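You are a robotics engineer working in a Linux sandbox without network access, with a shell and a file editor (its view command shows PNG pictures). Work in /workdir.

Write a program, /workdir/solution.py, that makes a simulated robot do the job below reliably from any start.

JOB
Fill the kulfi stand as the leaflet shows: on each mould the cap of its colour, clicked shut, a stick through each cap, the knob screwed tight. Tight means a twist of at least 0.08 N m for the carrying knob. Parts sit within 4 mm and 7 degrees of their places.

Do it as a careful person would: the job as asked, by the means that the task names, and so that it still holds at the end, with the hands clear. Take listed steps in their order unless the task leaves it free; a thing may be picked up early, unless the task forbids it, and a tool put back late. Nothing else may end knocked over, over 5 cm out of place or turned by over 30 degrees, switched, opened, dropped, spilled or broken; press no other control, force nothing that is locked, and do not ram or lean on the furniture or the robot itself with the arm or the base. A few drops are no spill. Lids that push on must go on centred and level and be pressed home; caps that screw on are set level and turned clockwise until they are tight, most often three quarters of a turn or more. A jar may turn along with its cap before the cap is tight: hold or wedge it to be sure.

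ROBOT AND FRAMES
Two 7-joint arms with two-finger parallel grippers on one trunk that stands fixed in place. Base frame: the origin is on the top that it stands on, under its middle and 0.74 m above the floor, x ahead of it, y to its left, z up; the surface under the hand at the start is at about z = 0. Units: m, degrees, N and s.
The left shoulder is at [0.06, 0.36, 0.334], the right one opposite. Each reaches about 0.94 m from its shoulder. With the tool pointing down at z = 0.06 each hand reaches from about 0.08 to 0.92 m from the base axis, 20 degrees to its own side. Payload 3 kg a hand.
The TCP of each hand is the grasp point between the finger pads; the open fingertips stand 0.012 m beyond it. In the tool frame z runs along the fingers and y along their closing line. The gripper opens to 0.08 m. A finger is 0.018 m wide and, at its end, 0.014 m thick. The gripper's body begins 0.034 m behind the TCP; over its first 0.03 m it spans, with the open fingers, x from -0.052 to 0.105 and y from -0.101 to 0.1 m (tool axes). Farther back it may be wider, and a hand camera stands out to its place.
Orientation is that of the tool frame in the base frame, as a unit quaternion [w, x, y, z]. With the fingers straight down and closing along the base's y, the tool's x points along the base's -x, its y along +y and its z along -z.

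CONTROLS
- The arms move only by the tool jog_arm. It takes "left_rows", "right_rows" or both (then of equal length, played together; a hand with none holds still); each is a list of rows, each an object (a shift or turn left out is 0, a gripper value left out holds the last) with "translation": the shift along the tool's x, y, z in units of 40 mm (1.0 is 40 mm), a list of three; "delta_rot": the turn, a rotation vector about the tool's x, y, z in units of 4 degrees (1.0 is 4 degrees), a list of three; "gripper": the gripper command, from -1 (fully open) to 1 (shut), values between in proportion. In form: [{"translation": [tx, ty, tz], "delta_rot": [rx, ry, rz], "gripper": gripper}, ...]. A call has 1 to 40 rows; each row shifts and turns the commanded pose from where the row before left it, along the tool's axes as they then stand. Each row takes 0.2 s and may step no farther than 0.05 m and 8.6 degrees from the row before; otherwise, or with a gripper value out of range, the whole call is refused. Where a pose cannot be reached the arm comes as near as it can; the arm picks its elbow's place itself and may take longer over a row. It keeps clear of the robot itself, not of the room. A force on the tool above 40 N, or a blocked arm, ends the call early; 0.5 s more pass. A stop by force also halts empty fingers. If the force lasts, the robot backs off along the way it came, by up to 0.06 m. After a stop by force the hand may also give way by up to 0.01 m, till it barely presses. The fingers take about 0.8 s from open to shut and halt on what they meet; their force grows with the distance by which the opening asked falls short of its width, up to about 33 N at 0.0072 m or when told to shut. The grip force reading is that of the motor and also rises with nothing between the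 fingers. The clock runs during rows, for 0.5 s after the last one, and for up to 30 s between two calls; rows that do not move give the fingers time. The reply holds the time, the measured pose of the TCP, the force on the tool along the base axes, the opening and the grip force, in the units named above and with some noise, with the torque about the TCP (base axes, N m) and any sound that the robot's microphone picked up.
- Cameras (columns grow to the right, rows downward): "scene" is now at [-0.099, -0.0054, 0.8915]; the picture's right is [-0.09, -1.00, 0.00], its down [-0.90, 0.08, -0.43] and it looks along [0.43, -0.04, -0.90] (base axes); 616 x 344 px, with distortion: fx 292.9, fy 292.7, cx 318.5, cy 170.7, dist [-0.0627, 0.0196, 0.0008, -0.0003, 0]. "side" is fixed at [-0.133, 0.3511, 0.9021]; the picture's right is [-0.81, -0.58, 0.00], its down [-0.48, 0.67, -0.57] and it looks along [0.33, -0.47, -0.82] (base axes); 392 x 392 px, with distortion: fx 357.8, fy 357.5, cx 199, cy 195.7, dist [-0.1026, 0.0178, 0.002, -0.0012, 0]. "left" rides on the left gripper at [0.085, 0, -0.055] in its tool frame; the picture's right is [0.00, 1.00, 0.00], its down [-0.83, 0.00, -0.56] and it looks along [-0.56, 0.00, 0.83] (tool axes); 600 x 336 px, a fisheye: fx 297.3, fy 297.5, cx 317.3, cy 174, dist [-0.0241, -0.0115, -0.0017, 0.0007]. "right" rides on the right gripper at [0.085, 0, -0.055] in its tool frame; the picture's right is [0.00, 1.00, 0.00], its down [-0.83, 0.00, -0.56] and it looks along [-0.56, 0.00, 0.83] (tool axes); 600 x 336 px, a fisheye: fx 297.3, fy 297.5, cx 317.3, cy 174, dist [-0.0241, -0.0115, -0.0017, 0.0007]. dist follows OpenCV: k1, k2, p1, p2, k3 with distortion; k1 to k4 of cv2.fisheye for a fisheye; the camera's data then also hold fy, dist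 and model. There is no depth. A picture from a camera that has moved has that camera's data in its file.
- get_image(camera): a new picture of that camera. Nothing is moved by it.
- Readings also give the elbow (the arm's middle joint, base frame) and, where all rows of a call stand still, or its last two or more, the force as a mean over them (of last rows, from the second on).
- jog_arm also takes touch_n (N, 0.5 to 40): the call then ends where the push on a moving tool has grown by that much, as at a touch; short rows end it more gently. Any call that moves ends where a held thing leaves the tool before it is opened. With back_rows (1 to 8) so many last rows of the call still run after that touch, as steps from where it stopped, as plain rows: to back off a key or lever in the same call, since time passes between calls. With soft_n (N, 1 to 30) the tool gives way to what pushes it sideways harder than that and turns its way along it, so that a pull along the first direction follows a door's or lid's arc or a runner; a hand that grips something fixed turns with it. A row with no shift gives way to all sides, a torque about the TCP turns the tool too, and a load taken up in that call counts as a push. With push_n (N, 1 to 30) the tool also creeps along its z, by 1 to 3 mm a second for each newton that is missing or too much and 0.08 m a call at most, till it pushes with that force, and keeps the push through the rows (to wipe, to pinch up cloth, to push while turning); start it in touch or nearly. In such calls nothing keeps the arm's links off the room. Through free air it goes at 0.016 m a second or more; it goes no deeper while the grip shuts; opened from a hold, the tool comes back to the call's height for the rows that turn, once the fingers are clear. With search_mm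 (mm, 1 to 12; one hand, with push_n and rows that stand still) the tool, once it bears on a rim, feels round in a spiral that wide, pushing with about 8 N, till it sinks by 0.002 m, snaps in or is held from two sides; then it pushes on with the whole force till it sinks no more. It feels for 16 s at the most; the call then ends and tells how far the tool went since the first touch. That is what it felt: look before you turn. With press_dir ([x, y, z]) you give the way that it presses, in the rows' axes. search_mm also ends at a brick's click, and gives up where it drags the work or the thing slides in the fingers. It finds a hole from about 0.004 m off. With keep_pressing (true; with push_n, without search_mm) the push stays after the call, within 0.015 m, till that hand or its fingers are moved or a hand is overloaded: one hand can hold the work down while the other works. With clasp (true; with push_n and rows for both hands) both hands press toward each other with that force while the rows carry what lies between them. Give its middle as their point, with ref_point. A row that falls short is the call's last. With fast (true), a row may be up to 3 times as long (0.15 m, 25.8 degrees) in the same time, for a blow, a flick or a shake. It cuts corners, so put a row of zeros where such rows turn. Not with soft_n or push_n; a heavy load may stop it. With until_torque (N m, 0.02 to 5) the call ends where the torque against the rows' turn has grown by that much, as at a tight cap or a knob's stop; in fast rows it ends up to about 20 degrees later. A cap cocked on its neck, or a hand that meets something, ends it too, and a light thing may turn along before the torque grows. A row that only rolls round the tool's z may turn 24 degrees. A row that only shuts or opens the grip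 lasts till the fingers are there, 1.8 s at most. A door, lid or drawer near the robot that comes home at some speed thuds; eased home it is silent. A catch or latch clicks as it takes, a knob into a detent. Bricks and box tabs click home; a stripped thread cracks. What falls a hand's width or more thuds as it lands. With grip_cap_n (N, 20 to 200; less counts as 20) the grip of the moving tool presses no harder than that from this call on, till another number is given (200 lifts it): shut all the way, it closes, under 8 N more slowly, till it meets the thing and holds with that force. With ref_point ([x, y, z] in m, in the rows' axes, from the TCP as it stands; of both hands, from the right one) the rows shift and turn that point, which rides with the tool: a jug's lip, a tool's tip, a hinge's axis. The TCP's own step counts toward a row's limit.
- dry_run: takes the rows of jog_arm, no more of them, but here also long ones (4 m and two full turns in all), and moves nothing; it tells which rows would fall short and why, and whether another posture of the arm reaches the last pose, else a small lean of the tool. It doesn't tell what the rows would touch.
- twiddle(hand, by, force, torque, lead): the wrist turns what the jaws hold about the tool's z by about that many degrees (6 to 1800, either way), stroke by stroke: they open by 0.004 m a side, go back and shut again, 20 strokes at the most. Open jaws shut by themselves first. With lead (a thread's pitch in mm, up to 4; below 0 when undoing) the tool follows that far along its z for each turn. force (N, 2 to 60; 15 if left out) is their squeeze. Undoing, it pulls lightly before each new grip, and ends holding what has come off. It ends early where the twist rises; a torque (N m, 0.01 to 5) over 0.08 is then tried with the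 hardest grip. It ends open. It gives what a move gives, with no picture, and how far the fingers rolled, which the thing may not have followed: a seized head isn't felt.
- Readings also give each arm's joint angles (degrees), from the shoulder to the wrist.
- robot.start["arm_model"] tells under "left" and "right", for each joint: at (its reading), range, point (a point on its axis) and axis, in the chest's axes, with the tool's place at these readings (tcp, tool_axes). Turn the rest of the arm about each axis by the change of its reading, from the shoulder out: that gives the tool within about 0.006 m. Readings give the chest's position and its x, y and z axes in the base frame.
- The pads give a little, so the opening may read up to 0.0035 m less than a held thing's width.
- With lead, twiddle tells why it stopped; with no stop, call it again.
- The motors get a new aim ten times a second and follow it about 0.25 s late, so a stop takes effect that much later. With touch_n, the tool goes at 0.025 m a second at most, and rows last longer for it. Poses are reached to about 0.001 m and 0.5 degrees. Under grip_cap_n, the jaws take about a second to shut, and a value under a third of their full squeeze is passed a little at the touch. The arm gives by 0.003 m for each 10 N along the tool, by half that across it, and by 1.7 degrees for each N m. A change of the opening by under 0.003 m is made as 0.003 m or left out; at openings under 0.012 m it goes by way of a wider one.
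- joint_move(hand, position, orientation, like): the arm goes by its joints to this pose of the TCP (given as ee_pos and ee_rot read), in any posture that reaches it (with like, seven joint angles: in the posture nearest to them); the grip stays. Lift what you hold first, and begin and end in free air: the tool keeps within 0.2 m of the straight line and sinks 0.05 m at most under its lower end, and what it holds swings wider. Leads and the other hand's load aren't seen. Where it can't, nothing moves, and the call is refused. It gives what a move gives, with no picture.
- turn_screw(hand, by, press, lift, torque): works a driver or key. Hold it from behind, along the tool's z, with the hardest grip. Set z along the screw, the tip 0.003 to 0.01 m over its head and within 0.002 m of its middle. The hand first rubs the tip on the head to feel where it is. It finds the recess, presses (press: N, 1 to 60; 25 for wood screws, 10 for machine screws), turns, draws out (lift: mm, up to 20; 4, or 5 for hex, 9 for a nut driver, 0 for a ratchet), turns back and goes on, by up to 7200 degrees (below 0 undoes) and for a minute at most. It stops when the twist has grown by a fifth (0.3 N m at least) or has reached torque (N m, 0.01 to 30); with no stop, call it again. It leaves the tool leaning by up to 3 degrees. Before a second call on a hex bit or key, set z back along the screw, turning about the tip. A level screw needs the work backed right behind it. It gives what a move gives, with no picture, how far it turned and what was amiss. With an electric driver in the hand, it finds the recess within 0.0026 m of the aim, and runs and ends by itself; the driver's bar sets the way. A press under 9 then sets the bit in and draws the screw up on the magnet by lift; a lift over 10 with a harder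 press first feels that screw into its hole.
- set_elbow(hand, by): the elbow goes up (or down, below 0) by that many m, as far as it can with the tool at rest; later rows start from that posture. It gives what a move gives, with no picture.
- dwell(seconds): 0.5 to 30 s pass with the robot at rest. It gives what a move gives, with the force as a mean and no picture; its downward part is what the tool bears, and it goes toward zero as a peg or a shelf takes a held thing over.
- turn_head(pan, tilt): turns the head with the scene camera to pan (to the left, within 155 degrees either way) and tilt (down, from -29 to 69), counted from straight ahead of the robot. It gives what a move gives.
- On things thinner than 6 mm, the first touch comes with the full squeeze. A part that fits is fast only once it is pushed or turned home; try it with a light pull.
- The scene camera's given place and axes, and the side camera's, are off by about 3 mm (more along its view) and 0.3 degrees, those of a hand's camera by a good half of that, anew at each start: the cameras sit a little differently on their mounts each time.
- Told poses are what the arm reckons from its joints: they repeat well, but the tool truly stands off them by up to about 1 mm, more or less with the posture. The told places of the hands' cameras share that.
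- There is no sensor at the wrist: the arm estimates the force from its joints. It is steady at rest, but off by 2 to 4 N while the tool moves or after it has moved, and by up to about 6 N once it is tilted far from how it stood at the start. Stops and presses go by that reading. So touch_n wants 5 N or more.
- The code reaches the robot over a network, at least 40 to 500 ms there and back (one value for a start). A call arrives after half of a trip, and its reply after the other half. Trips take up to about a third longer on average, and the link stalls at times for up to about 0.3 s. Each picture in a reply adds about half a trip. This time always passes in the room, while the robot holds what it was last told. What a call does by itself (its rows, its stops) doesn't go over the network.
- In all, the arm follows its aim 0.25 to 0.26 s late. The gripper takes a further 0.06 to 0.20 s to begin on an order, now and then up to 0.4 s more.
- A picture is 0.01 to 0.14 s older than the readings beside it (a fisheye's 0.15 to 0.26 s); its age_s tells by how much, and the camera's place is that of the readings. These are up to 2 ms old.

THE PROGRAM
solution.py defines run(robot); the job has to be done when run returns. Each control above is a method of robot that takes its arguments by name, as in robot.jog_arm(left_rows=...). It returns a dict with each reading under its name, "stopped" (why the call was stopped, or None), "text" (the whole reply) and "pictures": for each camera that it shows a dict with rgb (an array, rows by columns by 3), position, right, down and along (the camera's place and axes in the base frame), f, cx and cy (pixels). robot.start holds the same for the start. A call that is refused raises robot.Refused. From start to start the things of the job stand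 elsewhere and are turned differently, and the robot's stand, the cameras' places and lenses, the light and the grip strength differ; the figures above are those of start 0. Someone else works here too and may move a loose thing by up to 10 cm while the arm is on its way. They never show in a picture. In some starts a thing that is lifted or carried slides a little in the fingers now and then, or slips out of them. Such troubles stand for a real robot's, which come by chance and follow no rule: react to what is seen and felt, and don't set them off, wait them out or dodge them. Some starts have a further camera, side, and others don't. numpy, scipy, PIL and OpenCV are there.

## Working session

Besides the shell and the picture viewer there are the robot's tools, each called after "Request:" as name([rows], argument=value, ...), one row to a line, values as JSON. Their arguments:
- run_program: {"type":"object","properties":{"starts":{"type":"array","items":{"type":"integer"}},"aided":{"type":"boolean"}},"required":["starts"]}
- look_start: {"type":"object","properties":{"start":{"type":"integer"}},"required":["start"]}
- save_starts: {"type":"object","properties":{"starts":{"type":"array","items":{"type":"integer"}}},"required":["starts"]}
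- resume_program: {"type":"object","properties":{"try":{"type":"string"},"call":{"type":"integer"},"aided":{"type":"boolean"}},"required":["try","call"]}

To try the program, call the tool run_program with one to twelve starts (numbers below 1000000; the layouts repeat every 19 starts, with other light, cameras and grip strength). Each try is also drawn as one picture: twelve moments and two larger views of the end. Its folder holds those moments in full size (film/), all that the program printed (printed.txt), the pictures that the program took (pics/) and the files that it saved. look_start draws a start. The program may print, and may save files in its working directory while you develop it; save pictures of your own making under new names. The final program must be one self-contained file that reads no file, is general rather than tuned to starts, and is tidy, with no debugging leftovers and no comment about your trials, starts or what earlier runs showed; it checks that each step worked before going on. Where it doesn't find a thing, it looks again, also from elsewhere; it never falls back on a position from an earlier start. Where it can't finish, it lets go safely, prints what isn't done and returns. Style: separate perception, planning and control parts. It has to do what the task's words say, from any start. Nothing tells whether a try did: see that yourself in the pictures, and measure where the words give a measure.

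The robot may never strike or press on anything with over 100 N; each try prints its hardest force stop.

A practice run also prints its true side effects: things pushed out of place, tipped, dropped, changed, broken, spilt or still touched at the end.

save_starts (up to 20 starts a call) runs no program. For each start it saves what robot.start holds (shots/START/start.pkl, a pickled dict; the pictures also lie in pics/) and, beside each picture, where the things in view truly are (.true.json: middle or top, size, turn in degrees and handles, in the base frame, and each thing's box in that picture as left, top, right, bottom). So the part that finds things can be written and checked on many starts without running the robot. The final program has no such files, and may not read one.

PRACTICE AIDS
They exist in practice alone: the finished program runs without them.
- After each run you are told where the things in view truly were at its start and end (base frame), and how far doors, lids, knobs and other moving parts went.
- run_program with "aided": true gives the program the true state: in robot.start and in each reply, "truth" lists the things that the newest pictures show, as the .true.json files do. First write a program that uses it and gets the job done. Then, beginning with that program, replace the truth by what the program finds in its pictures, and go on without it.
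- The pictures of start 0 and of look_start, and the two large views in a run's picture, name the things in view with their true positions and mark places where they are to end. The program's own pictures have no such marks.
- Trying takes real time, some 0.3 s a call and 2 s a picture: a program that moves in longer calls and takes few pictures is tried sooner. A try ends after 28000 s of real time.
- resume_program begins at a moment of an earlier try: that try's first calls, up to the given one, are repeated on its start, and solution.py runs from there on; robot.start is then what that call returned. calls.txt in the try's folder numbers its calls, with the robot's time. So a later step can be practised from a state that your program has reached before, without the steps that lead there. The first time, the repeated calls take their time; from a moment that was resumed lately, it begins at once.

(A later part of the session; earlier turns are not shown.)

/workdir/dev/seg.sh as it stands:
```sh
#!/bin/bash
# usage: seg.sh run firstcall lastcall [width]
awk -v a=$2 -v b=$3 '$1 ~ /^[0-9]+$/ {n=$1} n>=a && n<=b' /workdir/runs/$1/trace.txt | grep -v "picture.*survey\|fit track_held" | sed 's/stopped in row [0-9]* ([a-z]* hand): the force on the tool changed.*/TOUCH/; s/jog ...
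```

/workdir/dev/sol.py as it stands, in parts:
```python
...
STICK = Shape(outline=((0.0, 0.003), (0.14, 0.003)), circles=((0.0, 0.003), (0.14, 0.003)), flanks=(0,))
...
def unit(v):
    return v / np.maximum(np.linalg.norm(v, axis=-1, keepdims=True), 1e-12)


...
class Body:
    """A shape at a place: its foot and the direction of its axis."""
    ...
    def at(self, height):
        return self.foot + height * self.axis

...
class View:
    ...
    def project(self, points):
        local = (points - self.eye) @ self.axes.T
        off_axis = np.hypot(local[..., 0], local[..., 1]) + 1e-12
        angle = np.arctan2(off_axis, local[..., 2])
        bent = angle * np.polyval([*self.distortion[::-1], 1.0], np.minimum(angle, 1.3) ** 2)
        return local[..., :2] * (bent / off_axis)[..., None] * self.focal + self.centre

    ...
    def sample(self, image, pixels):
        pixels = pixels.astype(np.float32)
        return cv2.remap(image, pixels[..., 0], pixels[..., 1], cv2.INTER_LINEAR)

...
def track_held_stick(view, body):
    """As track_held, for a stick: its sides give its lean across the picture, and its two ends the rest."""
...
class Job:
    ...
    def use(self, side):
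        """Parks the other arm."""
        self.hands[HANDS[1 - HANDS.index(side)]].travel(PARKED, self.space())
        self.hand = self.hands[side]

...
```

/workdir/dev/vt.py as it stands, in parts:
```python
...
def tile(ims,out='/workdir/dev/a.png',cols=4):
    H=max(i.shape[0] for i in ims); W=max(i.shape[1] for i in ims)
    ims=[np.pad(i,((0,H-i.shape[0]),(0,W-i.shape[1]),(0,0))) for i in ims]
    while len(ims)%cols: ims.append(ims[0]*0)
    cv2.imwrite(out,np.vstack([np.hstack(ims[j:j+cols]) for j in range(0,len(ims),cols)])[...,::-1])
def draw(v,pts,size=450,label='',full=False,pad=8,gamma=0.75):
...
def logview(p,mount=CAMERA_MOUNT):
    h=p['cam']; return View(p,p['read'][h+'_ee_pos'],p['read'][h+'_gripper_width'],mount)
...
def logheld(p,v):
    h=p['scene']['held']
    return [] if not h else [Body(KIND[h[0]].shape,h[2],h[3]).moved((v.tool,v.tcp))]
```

```bash
cd /workdir; dev/seg.sh 026_start19 128 140 190 | grep -v "fit "; echo ...; dev/seg.sh 026_start19 490 498 190| grep -v "fit "; echo ...;  dev/seg.sh 026_start36 105 112 190| grep -v "fit "; dev/seg.sh 026_start36 203 208 190| grep -v "fit "; grep "truth: rose" runs/026_start36/trace.txt; echo ...; dev/seg.sh 026_start34 481 487 190| grep -v "fit "; grep "truth: stick" runs/026_start34/trace.txt runs/026_start19/trace.txt | head
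```

```text
129 t223.5 r j2 ouch_n=7.0 [0.4478 0.1156 0.0823] [-150. -0.2] F[0.4 1.2 2.3] w0.064 q[51,32,0,113,0,35,-160] 
130 t225.4 r j1 [0.4477 0.1157 0.0826] [-150. -0.2] F[0.5 1.3 2.7] w0.0424 q[51,32,0,113,0,35,-160] 
131 t227.5 r j6 [0.4475 0.1158 0.2642] [-150. -0.2] F[-1.1 -1.2 0. ] w0.0424 q[51,15,0,109,0,56,-159] 
132 t229.6 r j6 [ 0.3978 -0.0472 0.2641] [-151. 0.] F[ 1.8 -0.1 0.5] w0.0424 q[46,-10,-3,141,0,49,-166] 
 picture 26 white-mould look_at_held<look_at_held
 truth: malai mould [0.448, 0.115, 0.048] -> [0.398, -0.047, 0.229] tilt 1 yaw 120.0
 held mould by [-1.3 0.3 1.2] turn 0.0 foot in tool [-1.1 0.5 79.8]
135 t236.2 r j4 ouch_n=7.0 [ 0.3984 -0.0463 0.1761] [-151. 0.] F[1. 1.1 2.7] w0.0011 q[45,0,-2,144,0,35,-166] ['stopped in row 4 (right hand): the held thing left the tool; the commanded pos
!! the right hand was stopped: stopped in row 4 (right hand): the held thing left the tool; the commanded pose is now the measured one
136 t237.8 r j1 [ 0.3984 -0.0462 0.1759] [-151. 0.] F[0.6 1.1 2.2] w0.064 q[45,0,-2,144,0,35,-166] 
137 t238.9 r j2 [ 0.3982 -0.0465 0.2195] [-151. 0.] F[ 1. -0.6 2. ] w0.064 q[45,-5,-2,143,0,42,-166] 
138 t240.4 r j3 [ 0.3977 -0.0472 0.311 ] [-151. 0.] F[2.3 1.3 0.3] w0.064 q[45,-14,-2,137,0,56,-166] 
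139 t246.0 r joi [ 0.3501 -0.1201 0.3198] [ 0.1 28.9] F[-0.9 1. 3.6] w0.064 q[28,-14,3,134,15,85,26] 4.0 
 truth: malai mould [0.398, -0.047, 0.229] -> [0.398, -0.049, 0.056] tilt 0 yaw 118.0
...
492 t1084.4 r j2 ouch_n=7.0 [ 0.4252 -0.2908 0.1353] [-44.9 0.1] F[ 0.6 -1.3 1.7] w0.0275 q[22,-6,-12,162,-3,24,58] 
493 t1085.8 r j1 [ 0.4251 -0.2908 0.1354] [-44.9 0. ] F[ 0.7 -1.2 1.8] w0.0059 q[22,-6,-12,162,-3,24,58] 
494 t1087.5 r j6 [ 0.4247 -0.2907 0.283 ] [-44.9 -0. ] F[ 0.9 -0.4 1.3] w0.0 q[21,-28,-11,154,-6,54,60] ['stopped in row 5 (right hand): the held thing left the tool; the commanded pose is n
!! the right hand was stopped: stopped in row 5 (right hand): the held thing left the tool; the commanded pose is now the measured one
495 t1088.9 r j1 [ 0.4247 -0.2908 0.283 ] [-44.9 -0. ] F[ 1.1 -0.2 1.6] w0.0281 q[21,-28,-11,154,-6,54,60] 
496 t1089.9 r j1 [ 0.4247 -0.2909 0.31 ] [-44.9 -0. ] F[-0.7 -0.2 -0.8] w0.0281 q[21,-30,-10,152,-6,58,60] 
497 t1091.8 r joi [ 0.3497 -0.1192 0.32 ] [-0.1 29. ] F[1.1 1.8 2.9] w0.0281 q[32,-14,0,134,15,85,27] 0.5 
...
106 t178.4 r j2 ouch_n=7.0 [0.3735 0.29 0.0825] [120.1 -0.1] F[-0.6 0.2 0.6] w0.0639 q[64,48,0,83,0,49,-56] 
107 t180.2 r j1 [0.3736 0.29 0.0827] [120.1 -0.2] F[-0.6 0.3 0.6] w0.0422 q[64,48,0,83,0,49,-56] 
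108 t181.5 r j6 [0.3737 0.29 0.1844] [120.1 -0.3] F[-0.4 0.9 -0.7] w0.0 q[63,39,2,83,-1,58,-56] ['stopped in row 4 (right hand): the held thing left the tool; the commanded pose is now the m
!! the right hand was stopped: stopped in row 4 (right hand): the held thing left the tool; the commanded pose is now the measured one
109 t183.2 r j1 [0.3736 0.2901 0.1841] [120.1 -0.3] F[-0.2 0.6 -0.6] w0.0635 q[63,39,2,83,-1,58,-55] 
110 t184.2 r j2 [0.3736 0.2899 0.2199] [120.1 -0.3] F[ 1. -1.3 -1. ] w0.0635 q[63,37,2,81,-1,61,-55] 
111 t185.7 r j4 [0.3651 0.2297 0.3098] [120.1 -0.4] F[ 0.3 0.8 -0.8] w0.0635 q[60,21,3,93,-1,66,-57] 
112 t188.5 r joi [ 0.3499 -0.1201 0.3198] [-0. 28.8] F[ 0.5 1.2 -2.1] w0.0635 q[32,-14,0,134,15,85,27] 0.3 
 truth: rose mould [0.373, 0.29, 0.048] -> [0.375, 0.292, 0.048] tilt 0 yaw -88.0
204 t346.5 r j2 ouch_n=7.0 [0.3743 0.2921 0.0829] [119.9 0. ] F[ 1.4 0.2 -1. ] w0.0635 q[64,49,1,82,-1,49,-55] 
205 t348.2 r j1 [0.3743 0.292 0.0828] [119.9 0. ] F[ 1.3 0.3 -0.7] w0.0418 q[64,49,1,82,-1,49,-55] 
206 t349.7 r j6 [0.3741 0.2916 0.1926] [119.9 -0.1] F[ 1.7 0.4 -0.2] w0.0 q[63,39,2,82,-1,59,-55] ['stopped in row 4 (right hand): the held thing left the tool; the commanded pose is now the
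!! the right hand was stopped: stopped in row 4 (right hand): the held thing left the tool; the commanded pose is now the measured one
207 t351.1 r j1 [0.3741 0.2918 0.1926] [119.9 -0.1] F[ 1.8 0.4 -0.3] w0.0639 q[63,39,2,82,-1,59,-55] 
208 t352.0 r j1 [0.3743 0.2919 0.2204] [119.9 -0.1] F[-0.4 -0.3 0.2] w0.0639 q[63,37,2,81,-1,62,-55] 
      truth: rose mould [0.373, 0.29, 0.048] -> [0.375, 0.292, 0.048] tilt 0 yaw -88.0
      truth: rose mould [0.374, 0.293, 0.048] -> [0.386, -0.053, 0.228] tilt 0 yaw -126.0
      truth: rose mould [0.386, -0.053, 0.228] -> [0.389, -0.054, 0.113] tilt 0 yaw -126.0
      truth: rose mould [0.389, -0.054, 0.113] -> [0.388, -0.052, 0.056] tilt 0 yaw -131.0
...
482 t932.3 r j2 ouch_n=7.0 [ 0.4621 -0.3605 0.1351] [129.9 -0.1] F[0. 0.7 1.1] w0.028 q[13,-2,-14,156,-1,26,-130] 
483 t933.5 r j1 [ 0.4621 -0.3605 0.1352] [129.9 -0.1] F[0.1 0.5 1.5] w0.006 q[13,-2,-14,156,-1,26,-130] 
484 t934.6 r j6 [ 0.4615 -0.3605 0.2304] [129.9 0. ] F[-0.2 0.3 -0.2] w0.0 q[12,-17,-12,153,-5,43,-126] ['stopped in row 4 (right hand): the held thing left the tool; the commanded pose is n
!! the right hand was stopped: stopped in row 4 (right hand): the held thing left the tool; the commanded pose is now the measured one
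485 t935.8 r j1 [ 0.4616 -0.3605 0.2304] [129.9 -0.1] F[-0.8 0.7 0.1] w0.028 q[12,-17,-13,153,-5,44,-126] 
486 t937.0 r j3 [ 0.461 -0.3609 0.3102] [129.9 0. ] F[0. 1. 0.5] w0.028 q[12,-25,-12,147,-6,57,-126] 
487 t941.5 r joi [ 0.4198 -0.0306 0.3804] [ 0.2 29. ] F[ 0.7 0.1 -0.3] w0.028 q[27,2,9,107,16,95,33] 7.7 
runs/026_start19/trace.txt:      truth: stick [0.327, -0.013, 0.211] tilt 5
runs/026_start19/trace.txt:      truth: stick [0.325, -0.011, 0.211] tilt 8
runs/026_start19/trace.txt:      truth: stick [0.326, -0.011, 0.211] tilt 6
runs/026_start19/trace.txt:      truth: stick [0.325, -0.011, 0.211] tilt 8
runs/026_start19/trace.txt:      truth: stick [0.325, -0.01, 0.211] tilt 6
runs/026_start19/trace.txt:      truth: stick [0.324, -0.012, 0.211] tilt 8
runs/026_start19/trace.txt:      truth: stick [0.326, -0.012, 0.21] tilt 6
runs/026_start19/trace.txt:      truth: stick [0.325, -0.011, 0.21] tilt 7
runs/026_start19/trace.txt:      truth: stick [0.325, -0.011, 0.211] tilt 7
runs/026_start19/trace.txt:      truth: stick [0.325, -0.012, 0.211] tilt 7
```

```bash
cd /workdir; dev/seg.sh 026_start32 520 560 150 | grep -v "picture\|track_stand" | sed 's/ q\[[-0-9,]*\]//'
```

```text
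522 t1040.8 r j2 ouch_n=7.0 [ 0.4616 -0.237 0.1347] [-40.1 0. ] F[-0.9 -0.5 0.9] w0.0277 
523 t1042.1 r j1 [ 0.4616 -0.237 0.1348] [-40.1 0. ] F[-1. -0.2 1.3] w0.0059 
524 t1044.0 r j6 [ 0.4608 -0.2372 0.3163] [-40.1 0. ] F[-0.3 0.2 -0.6] w0.0059 
525 t1047.3 r j12 [0.3677 0.1157 0.316 ] [-41.9 0.1] F[-0.4 -0.5 0.8] w0.0059 
 held stick by [ 0. -0.3 -0. ] turn 0.9 foot in tool [ -2. -0.2 130.8]
528 t1050.5 r j2 [0.3673 0.115 0.2716] [-41.8 0.8] F[-1.3 -0.5 1.2] w0.0059 
 held SLID stick by [ 0. -0.2 0.1] turn 4.8 foot in tool [-13.1 -0.5 130.2]
 fit locate n1 r6 support 0.42 foot [0.3665 0.1149 0.09 ] moved [ 0. -0. 0.] turn [0. 0. 0.]
531 t1053.7 r j1 [0.3674 0.1151 0.2714] [-41.8 5.9] F[-0.8 -0.3 1.4] w0.0059 
 truth: stick [0.364, 0.119, 0.211] tilt 6
 held SLID stick by [-0. 0. 0.] turn 4.3 foot in tool [ -3.2 0.1 130.8]
 fit locate n1 r6 support 0.42 foot [0.3668 0.1152 0.09 ] moved [0.2 0.3 0. ] turn [0. 0. 0.]
534 t1056.8 r j1 [0.3673 0.1147 0.2723] [-41.8 1.4] F[-2. -0.7 -0.9] w0.0059 
 held SLID stick by [ 0. -0.1 -0.1] turn 4.6 foot in tool [-13.8 -0.3 130. ]
 fit locate n1 r6 support 0.40 foot [0.3665 0.115 0.09 ] moved [-0.1 0.2 0. ] turn [0. 0. 0.]
537 t1059.9 r j1 [0.3673 0.1154 0.272 ] [-41.8 6.1] F[0.1 0.1 1.9] w0.0059 
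 truth: stick [0.363, 0.119, 0.211] tilt 6
 held SLID stick by [-0. 0.1 0. ] turn 4.0 foot in tool [ -4.4 -0. 130.7]
 fit locate n1 r6 support 0.41 foot [0.3668 0.1151 0.09 ] moved [0.3 0.3 0. ] turn [0. 0. 0.]
540 t1063.1 r j1 [0.367 0.1158 0.2719] [-41.8 2.1] F[-0.6 -1.3 0.5] w0.0059 
541 t1064.6 r j1 ouch_n=7.0 [0.3671 0.1148 0.2518] [-41.8 2.1] F[-1.4 -0.7 1.9] w0.0059 
542 t1066.8 r j8 ouch_n=7.0 [0.3675 0.1154 0.2437] [-41.8 2.1] F[ 0.1 -1.6 2.4] w0.0059 ["TOUCH
543 t1084.1 r j10 push_n=8 rch_mm=3 [0.367 0.1133 0.2436] [-42.7 2.1] F[-0.3 1. 9.2] w0.0059 ['the right tool went since the fi
544 t1085.0 r j1 [0.3674 0.112 0.2667] [-41.7 1.8] F[-2. -0.1 0. ] w0.0059 
545 t1085.8 r j1 [0.3674 0.1138 0.2722] [-42.7 2.5] F[-0.8 -0.4 -0.1] w0.0059 
 held stick by [ 0. -0. -0.3] turn 0.8 foot in tool [ -7.3 -0.2 130.2]
548 t1089.2 r j1 [0.3672 0.1157 0.2719] [-42.8 3.7] F[-0.3 -1. 1. ] w0.0059 
 held stick by [-0. 0.1 -0.2] turn 0.0 foot in tool [ -5.6 0.1 130.2]
 fit locate n1 r6 support 0.42 foot [0.3668 0.1151 0.09 ] moved [0. 0.1 0. ] turn [0. 0. 0.]
551 t1092.5 r j1 [0.367 0.1158 0.2719] [-42.7 2.9] F[-0.7 -0.7 0.2] w0.0059 
 held stick by [-0. -0.1 0.1] turn 0.0 foot in tool [ -5.6 -0.2 130.3]
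 fit locate n1 r6 support 0.42 foot [0.3669 0.1152 0.09 ] moved [0.1 0.1 0. ] turn [0. 0. 0.]
554 t1095.8 r j1 [0.367 0.1158 0.2719] [-42.7 2.9] F[-0.7 -0.7 0.2] w0.0059 
555 t1097.3 r j1 ouch_n=7.0 [0.3669 0.1157 0.2519] [-42.7 2.9] F[1. 0.1 1.1] w0.0059 
556 t1099.3 r j8 ouch_n=7.0 [0.3673 0.1161 0.2436] [-42.7 2.9] F[-1.6 -1.8 2.8] w0.0059 ["TOUCH
557 t1116.6 r j10 push_n=8 rch_mm=3 [0.3677 0.1141 0.243 ] [-43.9 3. ] F[-0.9 1.5 9.4] w0.0059 ['the right tool went since the 
558 t1117.5 r j1 [0.3664 0.1135 0.2673] [-43. 3.] F[-0.8 -1.1 0.8] w0.0059 
559 t1118.4 r j1 [0.3681 0.1149 0.2711] [-43.8 2.7] F[-1.7 -1. 0.9] w0.0059 
 held stick by [-0. -0. -0.2] turn 0.4 foot in tool [ -5.5 -0.3 130.1]
```

```bash
cd /workdir; cat > dev/t35.py <<'E'
from vt import *
ims=[]
for run,tag,n in (('026_start32','purple-stick',4),('026_start19','purple-stick',8)):
    L=pickle.load(open(f'runs/{run}/log.pkl','rb')); P=[(i,p) for i,p in enumerate(L) if p['tag'].startswith(tag) and 'look_at_held' in p['tag']][:n]
    for i,p in P:
        v=logview(p,p['mount']); b=logheld(p,v)[0]; nb=track_held_stick(v,b)
        tr=[t for t in p['read']['truth'] if 'stick' in t['name'] and t['centre'][2]>0.15]
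        c=np.array(tr[0]['centre']); pivot=nb.at(0.131); tf=c+(c-pivot)*0.07/0.061
        box=v.tcp+np.array([[-0.03,-0.018,0.13],[0.03,0.018,0.13]])@v.tool.T
        ims.append(draw(v,[box,np.array([nb.foot+0.002*v.tool[:,0]]),np.array([tf+0.002*v.tool[:,0]])],size=320,label=f'{i} est {((nb.foot-v.tcp)@v.tool)[0]*1000:.1f} true {((tf-v.tcp)@v.tool)[0]*1000:.1f}',pad=0,gamma=1))
tile(ims,cols=4)
E
python3 dev/t35.py
```

```text
(no output)
```

View /workdir/dev/a.png

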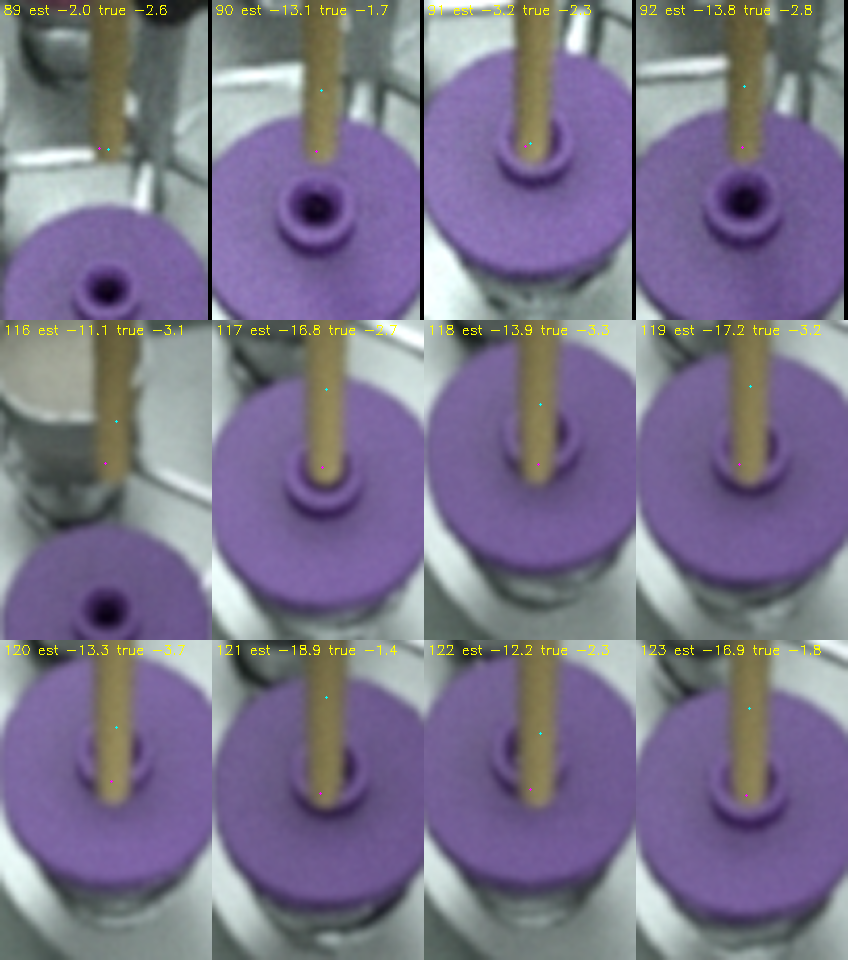

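```bash
cd /workdir; cat > dev/t36.py <<'E'
from vt import *
D=[]
_st=sol.stick_tip
for d in sorted(glob.glob('runs/02[0156]_*')):
    if not glob.glob(d+'/log.pkl'): continue
    L=pickle.load(open(d+'/log.pkl','rb'))
    for i,p in enumerate(L):
        if 'stick' not in p['tag'] or 'look_at_held' not in p['tag']: continue
        tr=[t for t in p['read']['truth'] if 'stick' in t['name'] and t['centre'][2]>0.15]
        if not tr: continue
        v=logview(p,p['mount']); b=logheld(p,v)[0]; got=[]
        def st(view,body): got.append(body); return _st(view,body)
        sol.stick_tip=st; track_held_stick(v,b); body=got[0]
        c=np.array(tr[0]['centre']); pivot=body.at(0.131); tf=c+(c-pivot)*0.07/0.061
        q={k:x for k,x in p.items() if k not in('read','scene')}; q['read']={k:x for k,x in p['read'].items() if k!='truth'}
        D.append(dict(run=d[5:],i=i,tag=p['tag'].split()[0],p=q,body=(body.foot,body.axis),true=((tf-v.tcp)@v.tool)[0]))
pickle.dump(D,open('dev/sticks.pkl','wb')); print(len(D))
E
python3 dev/t36.py; cat > dev/t37.py <<'E'
from vt import *
import matplotlib; matplotlib.use('Agg'); import matplotlib.pyplot as plt
D=pickle.load(open('dev/sticks.pkl','rb'))
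sel=[d for d in D if (d['run'],d['i']) in (('026_start32',90),('026_start19',116),('026_start19',117))]+[d for d in D if d['tag']=='yellow-stick'][1:60:12]+[d for d in D if d['tag']=='white-stick'][1:60:15]
f,ax=plt.subplots(4,3,figsize=(13,10))
for a,d in zip(ax.flat,sel):
    view=logview(d['p'],d['p']['mount']); body=Body(STICK,*d['body'])
    level = body.at((view.eye - body.foot) @ body.axis)
    line = level + STICK.radius * unit(view.eye - level) - body.axis / np.linspace(1 / 0.096, 1 / 0.6, 560)[:, None]
    c = np.log(view.sample(view.rgb, view.project(line)[None])[0] + 8); c-=np.median(c[:200],0)
    a.plot(c[:,0]-c[:,1],'r'); a.plot((c[:,0]+c[:,1])/2-c[:,2],'y'); a.plot(c.mean(1),'k'); a.set_title(f"{d['run']} {d['i']} {d['tag']} {d['true']*1000:.1f}",fontsize=9); a.set_ylim(-1,1)
plt.tight_layout(); plt.savefig('dev/a.png',dpi=80)
E
python3 dev/t37.py 2>&1 | tail -3
```

```text
332
    import matplotlib; matplotlib.use('Agg'); import matplotlib.pyplot as plt
    ^^^^^^^^^^^^^^^^^
ModuleNotFoundError: No module named 'matplotlib'
```

```bash
cd /workdir; cat >> dev/vt.py <<'E'
def plot(curves,label='',lo=-1,hi=1,size=(400,200),marks=()):
    im=np.full((size[1],size[0],3),255,np.uint8); Y=lambda y:(hi-np.clip(y,lo,hi))/(hi-lo)*(size[1]-1)
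    cv2.line(im,(0,int(Y(0))),(size[0],int(Y(0))),(200,200,200)); cv2.rectangle(im,(0,0),(size[0]-1,size[1]-1),(150,150,150))
    for c,col in zip(curves,[(255,0,0),(200,170,0),(0,0,0),(0,0,255),(0,160,0)]):
        cv2.polylines(im,[np.c_[np.linspace(0,size[0]-1,len(c)),Y(c)].astype(np.int32)],False,col)
    for m in marks: x=int(m/len(curves[0])*size[0]); cv2.line(im,(x,0),(x,size[1]),(0,200,0))
    cv2.putText(im,label,(3,12),0,0.4,(0,0,160),1); return im
E
cat > dev/t37.py <<'E'
from vt import *
D=pickle.load(open('dev/sticks.pkl','rb'))
sel=[d for d in D if (d['run'],d['i']) in (('026_start32',90),('026_start19',116),('026_start19',117))]+[d for d in D if d['tag']=='yellow-stick'][1:60:12]+[d for d in D if d['tag']=='white-stick'][1:60:15]
ims=[]
for d in sel[:12]:
    view=logview(d['p'],d['p']['mount']); body=Body(STICK,*d['body'])
    level = body.at((view.eye - body.foot) @ body.axis)
    line = level + STICK.radius * unit(view.eye - level) - body.axis / np.linspace(1 / 0.096, 1 / 0.6, 560)[:, None]
    c = np.log(view.sample(view.rgb, view.project(line)[None])[0] + 8); c-=np.median(c[:200],0)
    ims.append(plot([c[:,0]-c[:,1],(c[:,0]+c[:,1])/2-c[:,2],c.mean(1)],f"{d['run']} {d['i']} {d['tag']} {d['true']*1000:.1f}"))
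tile(ims,cols=3)
E
python3 dev/t37.py 2>&1 | tail -3
```

```text
(no output)
```

View /workdir/dev/a.png

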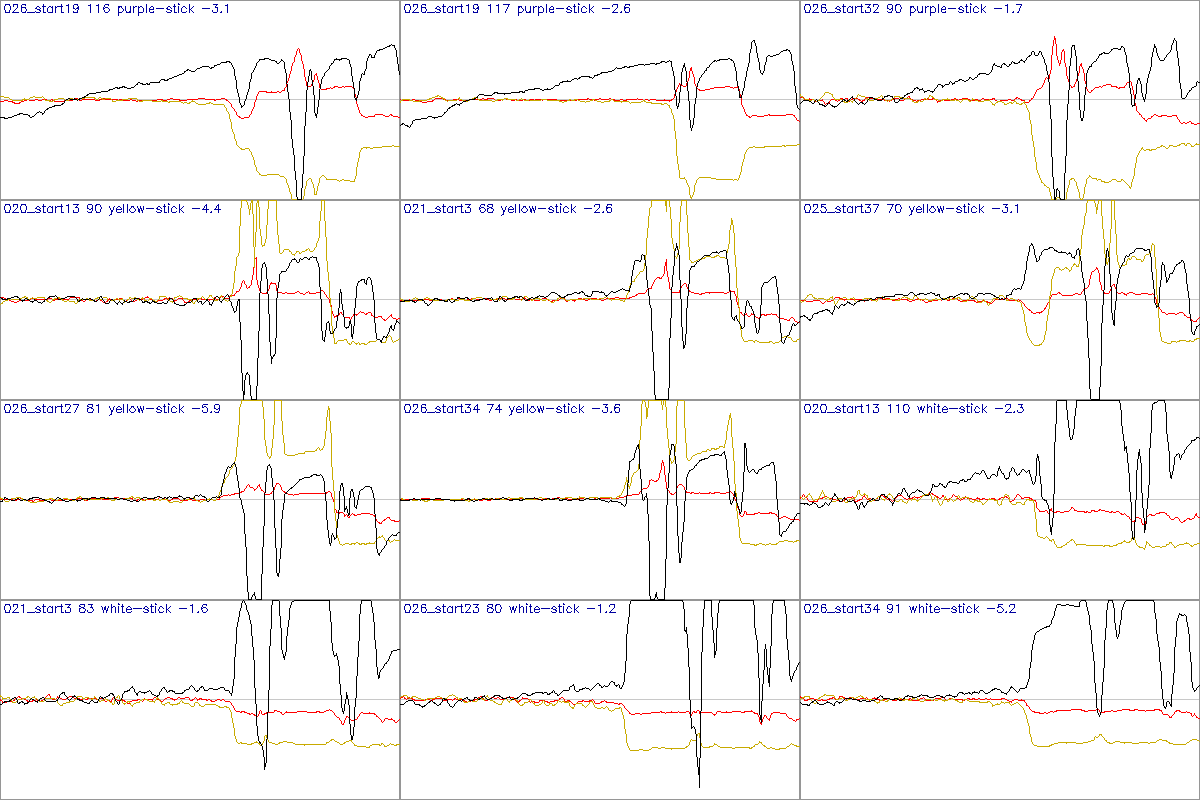

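```bash
cd /workdir && ls && wc -l src/* && cat src/c_scene.py
```

```text
dev
pics
runs
shots
solution.py
src
start0
  104 src/a_model.py
  244 src/b_vision.py
  363 src/c_scene.py
  465 src/d_planning.py
  152 src/e_control.py
  352 src/f_job.py
 1680 total


# ======================================================================================
# Perception: finding the stand and the parts, and keeping track of them
# ======================================================================================

CELL = 0.002
LEAST_SCORE = 0.27
LEAST_SUPPORT = 0.19
SURE_SUPPORT = 0.26
WORK_MIDDLE = np.array([0.38, 0.0])
GRID = np.stack(np.meshgrid(np.arange(0.04, 0.62, CELL), np.arange(-0.72, 0.72, CELL), indexing="ij"), -1)


def upright(shape, place, height=0.0):
    return Body(shape, np.array([place[0], place[1], height]), UP)


def heading(angle):
    return np.stack([np.cos(np.radians(angle)), np.sin(np.radians(angle))], -1)


def circle(centre, radius, count=16):
    return centre + radius * np.c_[heading(np.arange(count) * 360 / count), np.zeros(count)]


def grid_in(view, height):
    """Where the grid's cells show in the view at this height, and how much the view counts for each."""
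    points = np.concatenate([GRID, np.full(GRID.shape[:2] + (1,), height)], -1)
    pixels = view.project(points)
    steepness = unit(view.eye - points)[..., 2]
    return pixels, ((view.sample(view.free.astype(np.float32), pixels) > 0.99) * steepness ** 4).astype(np.float32)


def edges_on_grid(view, height, directions):
    """For each direction, how clearly the view shows a level edge across it in each cell; and the cells' weights."""
    pixels, weight = grid_in(view, height)
    flat = view.sample(cv2.GaussianBlur(view.rgb, (0, 0), 0.8), pixels)
    gx, gy = (cv2.Scharr(flat, cv2.CV_32F, dy, 1 - dy) / 32 for dy in (0, 1))
    xx, xy, yy = (gx * gx).sum(2), (gx * gy).sum(2), (gy * gy).sum(2)
    edges = []
    for cos, sin in directions.astype(np.float32):
        across = np.maximum(xx * cos * cos + 2 * xy * cos * sin + yy * sin * sin, 0)
        edge = np.maximum(np.sqrt(across) - 1.5 * np.sqrt(np.maximum(xx + yy - across, 0)), 0) ** 2
        edges.append(np.float32(edge / (edge + (1.5 * view.faint) ** 2)))
    return np.array(edges), weight


def rim_votes(views, height, radius):
    """For each cell of the grid, how well the views bear out a level circle round it (0 to 1)."""
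    votes, weights = np.zeros((2, *GRID.shape[:2]), np.float32)
    directions = heading(np.arange(0, 180, 12))
    for view in views:
        edges, weight = edges_on_grid(view, height, directions)
        own = np.zeros((*GRID.shape[:2], 2), np.float32)
        for edge, (cos, sin) in zip(edges, directions):
            for step in (radius / CELL, -radius / CELL):
                shift = np.array([[1, 0, step * sin], [0, 1, step * cos]])
                own += cv2.warpAffine(np.dstack([weight * edge, weight]), shift, edge.shape[::-1]) / 30
        votes += cv2.dilate(own[..., 0], np.ones((3, 3)))
        weights += own[..., 1]
    return votes / (weights + 0.2)


def stick_votes(views):
    """For each cell of the grid, how well the views bear out a thin, yellowish, upright rod on it (0 to 1)."""
    votes, weights = np.zeros((2, *GRID.shape[:2]), np.float32)
    for view in views:
        yellow = cv2.GaussianBlur(view.rgb @ np.float32([1, 1, -2]), (0, 0), 1.0)
        ridge = cv2.morphologyEx(yellow, cv2.MORPH_TOPHAT, cv2.getStructuringElement(cv2.MORPH_ELLIPSE, (17, 17)))
        ridge = ridge ** 2 / (ridge ** 2 + 20 ** 2)
        for height in np.linspace(0.05, 0.135, 6):
            pixels, weight = grid_in(view, height)
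            votes += weight * view.sample(ridge, pixels) / 6
            weights += weight / 6
    return votes / (weights + 0.2)


def peaks(votes, least, apart, count):
    """The best places on the grid, with their votes."""
    votes, found = cv2.GaussianBlur(votes, (0, 0), 0.8), []
    while len(found) < count and votes.max() > least:
        place = GRID[np.unravel_index(votes.argmax(), votes.shape)]
        found.append((place, float(votes.max())))
        votes = votes * (np.linalg.norm(GRID - place, axis=2) > apart)
    return found


@dataclass
class Stand:
    """The kulfi stand: its centre on the table, and the direction from there to the yellow mould's ring."""
    centre: np.ndarray
    angle: float

    def bearing(self, colour):
        return self.angle + 72 * COLOURS.index(colour)

    def place(self, colour):
        """The middle of that colour's ring; for any other colour, the post."""
        return self.centre + RING_CIRCLE * heading(self.bearing(colour)) if colour in COLOURS else self.centre

    def bodies(self):
        return ([upright(DISC, self.centre), upright(POST, self.centre)]
                + [upright(shape, self.place(colour)) for colour in COLOURS for shape in (RING, CUP)])

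    def moved(self, motion):
        rot, shift = motion
        return Stand(rot[:2, :2] @ self.centre + shift[:2], self.angle + np.degrees(np.arctan2(rot[1, 0], rot[0, 0])))


@dataclass
class Tray:
    centre: np.ndarray
    angle: float

    def beyond_rim(self, points):
        """How far outside the rim the points are, seen from above; below zero inside it."""
        local = (points[..., :2] - self.centre) @ heading(self.angle + np.array([0, 90])).T
        return (np.abs(local) - TRAY_SIZE / 2).max(-1)


@dataclass(eq=False)
class Part:
    """A part that is still to be fitted, where it was last seen."""
    kind: Kind
    colour: str
    body: Body

    def bodies(self):
        return [self.body] + [Body(HOLDER, self.body.foot, UP)] * (self.kind is STICKS)


def find_stand(views):
    """The stand, with the ring nearest to the robot taken for the front one; None if the views don't show it."""
    discs = peaks(rim_votes(views, DISC.height, DISC.radius) * (GRID[..., 0] > 0.15), 0.45, 0.1, 1)
    if not discs:
        return None
    centre, angles = discs[0][0], np.arange(144.0, 216.0)
    cells = np.round((centre + RING_CIRCLE * heading(angles[:, None] + 72 * np.arange(5)) - GRID[0, 0]) / CELL)
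    rims = [(RING.height, RING.radius)] + [(kind.seat + kind.rim[0], kind.rim[1]) for kind in (MOULDS, CAPS)]
    votes = cv2.GaussianBlur(np.max([rim_votes(views, *rim) for rim in rims], 0), (0, 0), 1.5)
    return Stand(centre, angles[cv2.remap(votes, *np.float32(cells.T[::-1]), cv2.INTER_LINEAR).sum(0).argmax()])


def find_trays(views):
    """The two trays, or those of them that the views show."""
    seen = [edges_on_grid(view, TRAY_RIM, np.eye(2)) for view in views]
    edges = sum(edge * weight for edge, weight in seen) / (sum(weight for _, weight in seen) + 0.1)
    edges, angles = [cv2.blur(edge, (3, 3)) for edge in edges], np.arange(-24.0, 24.1, 1.5)
    middle, votes = int(TRAY_SIZE.max() / CELL * 0.75), []
    for angle in angles:
        axes, vote = heading(angle + np.array([0, 90])), 0
        for i, edge in enumerate(edges):
            sides = (np.array([-0.5, 0.5])[:, None, None] * TRAY_SIZE[i] * axes[i]
                     + np.linspace(-0.45, 0.45, 100)[:, None] * TRAY_SIZE[1 - i] * axes[1 - i])
            kernel = np.zeros((2 * middle + 1, 2 * middle + 1), np.float32)
            np.add.at(kernel, tuple(np.round(sides.reshape(-1, 2) / CELL).astype(int).T + middle), 1 / 400)
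            vote = vote + cv2.filter2D(edge, -1, kernel, borderType=cv2.BORDER_CONSTANT)
        votes.append(vote)
    best = np.argmax(votes, 0)
    return [Tray(place, angles[best[tuple(np.round((place - GRID[0, 0]) / CELL).astype(int))]])
            for place, _ in peaks(np.max(votes, 0), 0.55, TRAY_SIZE.min(), 2)]


def find_leaflet(views):
    """The middle of the line on which the leaflet's white stands on the table; None if the views don't show it."""
    white, weights = np.zeros((2, *GRID.shape[:2]), np.float32)
    for view in views:
        pixels, weight = grid_in(view, 0.0)
        lightness = view.tints(pixels)[..., 2]
        if weight.any():
            white += weight * np.clip((lightness - np.percentile(lightness[weight > 0], 70)) / 0.3, 0, 1)
            weights += weight
    strip = cv2.blur(white / (weights + 0.01), (round(LEAFLET_WIDTH / CELL), 5))
    found = peaks((np.roll(strip, -3, 0) - np.roll(strip, 3, 0)) * (GRID[..., 0] > 0.44), 0.3, 0.1, 1)
    return found[0][0] if found else None


def patch_of(kind, body):
    """Points at which a part shows its colour."""
    if kind is STICKS:
        return body.at(np.linspace(0.05, 0.13, 9)[:, None])
    return circle(body.at(kind.patch[0]), kind.patch[1])


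def colour_likeness(view, kind, points):
    """How like each of the kind's colours the view is at the points (0 to 1)."""
    *tint, lightness = np.median(view.tints(view.project(points)[None])[0], 0)
    tints = np.array(list(kind.tints.values()))
    depth = np.linalg.norm(tints, axis=1)
    miss = np.linalg.norm(tints - tint, axis=1) / (0.09 + 0.27 * depth)
    off = np.maximum(kind.lightness[0] - 0.7 * depth - lightness, lightness - kind.lightness[1]).clip(0) / 0.2
    return np.exp(-0.5 * (miss ** 2 + off ** 2))


def find_parts(views, kind, colours, known):
    """The upright parts of a kind and of these colours that the views show, beside the known bodies."""
    votes = rim_votes(views, TRAY_FLOOR - 0.001 + kind.rim[0], kind.rim[1])
    if kind is STICKS:
        votes = np.sqrt(votes * stick_votes(views))
    votes = votes * (GRID[..., 0] < 0.53)
    for body in known:
        votes = votes * (np.linalg.norm(GRID - body.foot[:2], axis=2) > body.shape.radius + kind.rim[1] - 0.005)
    bodies, scores = [], []
    for place, vote in peaks(votes, 0.3, 1.5 * kind.rim[1], 20):
        bodies.append(upright(kind.shape, place, TRAY_FLOOR))
        patch = patch_of(kind, bodies[-1])
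        weights = np.array([view.shows(patch, known).all() * unit(view.eye - patch[0])[2] ** 4 for view in views])
        likeness = np.array([colour_likeness(view, kind, patch) for view in views])
        likeness = np.exp(weights @ np.log(likeness + 0.05) / (weights.sum() + 1e-6)) * (weights.sum() > 0.1)
        scores.append(vote * likeness[[list(kind.tints).index(colour) for colour in colours]])
    scores = np.reshape(scores, (len(bodies), len(colours)))
    return [Part(kind, colours[j], bodies[i]) for i, j in zip(*linear_sum_assignment(-scores))
            if scores[i, j] > LEAST_SCORE]


class Scene:
    """Where the stand and the loose parts were last seen, and what is on the stand."""

    def __init__(self):
        self.leaflet = None
        self.stand = None
        self.trays = []
        self.loose = []
        self.empty_holders = []
        self.fitted = []  # the steps whose parts are on the stand

    def standing(self, shape, place):
        """A body of the shape that stands at the place, on a tray or on the table."""
        return upright(shape, place, TRAY_FLOOR * any(tray.beyond_rim(place) < 0 for tray in self.trays))

    def home(self, kind, colour):
        return upright(kind.shape, self.stand.place(colour), kind.seat)

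    def receiver(self, kind, colour):
        """The body that is to take a part, where that can be seen on its own."""
        if kind is KNOBS:
            return upright(POST, self.stand.centre)
        return self.home(BELOW[kind], colour) if kind in BELOW else None

    def assembly(self):
        return self.stand.bodies() + [self.home(*step) for step in self.fitted] if self.stand else []

    def loose_bodies(self, without=None):
        return [body for part in self.loose if part is not without for body in part.bodies()]

    def candidates(self, kind, colour):
        return [part for part in self.loose if part.kind is kind and (kind is STICKS or part.colour == colour)]

    def free_places(self, kind, without=None):
        """A few places at which a part of the kind can be stood: in the empty holders, or else well apart on the trays."""
        others = self.assembly() + self.loose_bodies(without)
        if kind is STICKS:
            return [holder.foot for holder in self.empty_holders
                    if all(np.linalg.norm((body.foot - holder.foot)[:2]) > 0.015 for body in others)]
        spots = GRID[::5, ::5]
        room = np.min([np.linalg.norm(spots - body.at(body.shape.height / 2)[:2], axis=2) - body.shape.radius
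                       for body in others + self.empty_holders], 0, initial=0.11)
        on_tray = np.any([tray.beyond_rim(spots) < -0.045 for tray in self.trays], 0)
        votes = (room > 0.055) * on_tray * (1 + 5 * room - np.linalg.norm((spots - WORK_MIDDLE) * [2, 1], axis=2))
        return [np.r_[place, TRAY_FLOOR] for place, _ in peaks(np.kron(votes, np.ones((5, 5))), 0.1, 0.09, 6)]

    def take_up(self, part):
        self.loose.remove(part)
        self.empty_holders += part.bodies()[1:]

    def take_survey(self, views):
        """Finds the stand and all loose parts anew."""
        if self.leaflet is None:
            self.leaflet = find_leaflet(views)
        stand = find_stand(views)
        if stand and self.stand:
            stand.angle += 72 * round((self.stand.angle - stand.angle) / 72)
        self.stand, self.trays, self.loose = stand or self.stand, max(find_trays(views), self.trays, key=len), []
        for kind in (CAPS, MOULDS, STICKS, KNOBS):
            colours = [colour if colour in kind.tints else next(iter(kind.tints))
                       for step_kind, colour in STEPS if step_kind is kind and (kind, colour) not in self.fitted]
            if colours:
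                self.loose += find_parts(views, kind, colours, self.assembly() + self.loose_bodies())
        for part in self.loose:
            part.body = self.standing(part.kind.shape, part.body.foot)

    def track_part(self, view, part):
        """Sharpens a loose part's place; tells whether it is still there."""
        others = self.assembly() + self.loose_bodies(without=part)
        motion, support = fit_bodies(view, part.bodies(), [0.003, 0.003, 0.0, 0, 0, 0], 10, others)
        body = part.body.moved(motion)
        patch = patch_of(part.kind, body)
        patch = patch[view.shows(patch, others)]
        if (support < (SURE_SUPPORT if part.kind is STICKS else LEAST_SUPPORT) or not len(patch)
                or colour_likeness(view, part.kind, patch)[list(part.kind.tints).index(part.colour)] < 0.25):
            return False
        part.body = body
        return True

    def track_stand(self, view, held=()):
        """Sharpens the stand's place; tells whether it is still there."""
        motion, support = fit_bodies(view, self.assembly(), [0.003, 0.003, 0, 0, 0, 3.0], 10,
                                     [*held, *self.loose_bodies()])
        if support >= LEAST_SUPPORT:
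            self.stand = self.stand.moved(motion)
        return support >= LEAST_SUPPORT

    def locate(self, view, body, held=()):
        """Where a body of the assembly truly is, and the fit's support."""
        others = [other for other in self.assembly()
                  if other.shape is not body.shape or np.linalg.norm(other.foot - body.foot) > 0.01]
        motion, support = fit_bodies(view, [body], [0.001, 0.001, 0, 0, 0, 0], 6, [*held, *others])
        return body.moved(motion), support

    def shows_home(self, view, kind, colour):
        """Whether the view shows that part in its place on the stand."""
        return self.track_stand(view) and self.locate(view, self.home(kind, colour))[1] >= SURE_SUPPORT


def stick_tip(view, body):
    """A ray to the lower end of a held stick, where its colour ends; None if it shows no end."""
    level = body.at((view.eye - body.foot) @ body.axis)
    line = level + STICK.radius * unit(view.eye - level) - body.axis / np.linspace(1 / 0.096, 1 / 0.6, 560)[:, None]
    colours = np.log(view.sample(view.rgb, view.project(line)[None])[0] + 8)
    change = colours - np.median(colours[:200], 0)
    shade = change.mean(1)
    unlike = np.hypot(np.linalg.norm(change - shade[:, None], axis=1) / 0.13, shade / 0.33)
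    end = np.cumsum(1 - np.minimum(unlike, 2)).argmax()
    return unit(line[end] - view.eye) if 110 < end < len(line) - 20 else None


def stick_slide(view, body):
    """The motion by which a held stick has slid along the fingers, as the rim of its upper end shows it."""
    around = np.r_[-50:51:10, 130:231:10]
    rim = body.at(STICK.height - STICK_BEVEL) + STICK.radius * heading(around) @ view.tool[:, :2].T
    tangents = heading(around + 90) @ view.tool[:, :2].T
    fits = [fit_motion(view, lambda motion: (rim + motion[1], tangents), view.tcp, view.tool,
                       np.array([0, 0.0002, slide, 0, 0, 0]), reach) for slide, reach in ((0.001, 6), (0.005, 30))]
    motion, support = fits[1] if fits[1][1] > fits[0][1] + 0.15 else fits[0]
    return motion if support > 0.4 else STILL


def track_held_stick(view, body):
    """As track_held, for a stick: its sides give its lean across the picture, and its two ends the rest."""
    tcp, tool = view.tcp, view.tool
    motion, support = fit_bodies(view, [replace(body, shape=STICK_SIDES)], [0, 0.0004, 0, 0.5, 0, 0], 8, [], tcp, tool)
    body = body.moved(motion)
    body = body.moved(stick_slide(view, body))
    ray = stick_tip(view, body)
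    if support < LEAST_SUPPORT or ray is None:
        return None
    pivot = body.at((tcp - body.foot) @ body.axis)
    length = np.linalg.norm(pivot - body.foot)
    eye = view.eye - (STICK.radius - STICK_BEVEL) * tool[:, 0]
    nearest = eye + ray * ((pivot - eye) @ ray)
    foot = nearest + ray * np.sqrt(max(length ** 2 - ((nearest - pivot) ** 2).sum(), 0))
    return Body(STICK, foot, unit(pivot - foot))


def track_held(view, body):
    """Where a part now sits between the fingers, having been where body says; None if it can't be made out."""
    if body.shape is STICK:
        return track_held_stick(view, body)
    fits = [fit_bodies(view, [body], [slide, 0.0004, slide, 0.2, turn, 0], reach, pivot=view.tcp, frame=view.tool)
            for slide, turn, reach in ((0.001, 0.7, 8), (0.004, 5.0, 30))]
    motion, support = fits[1] if fits[1][1] > fits[0][1] + 0.04 else fits[0]
    return body.moved(motion) if support >= LEAST_SUPPORT else None
```

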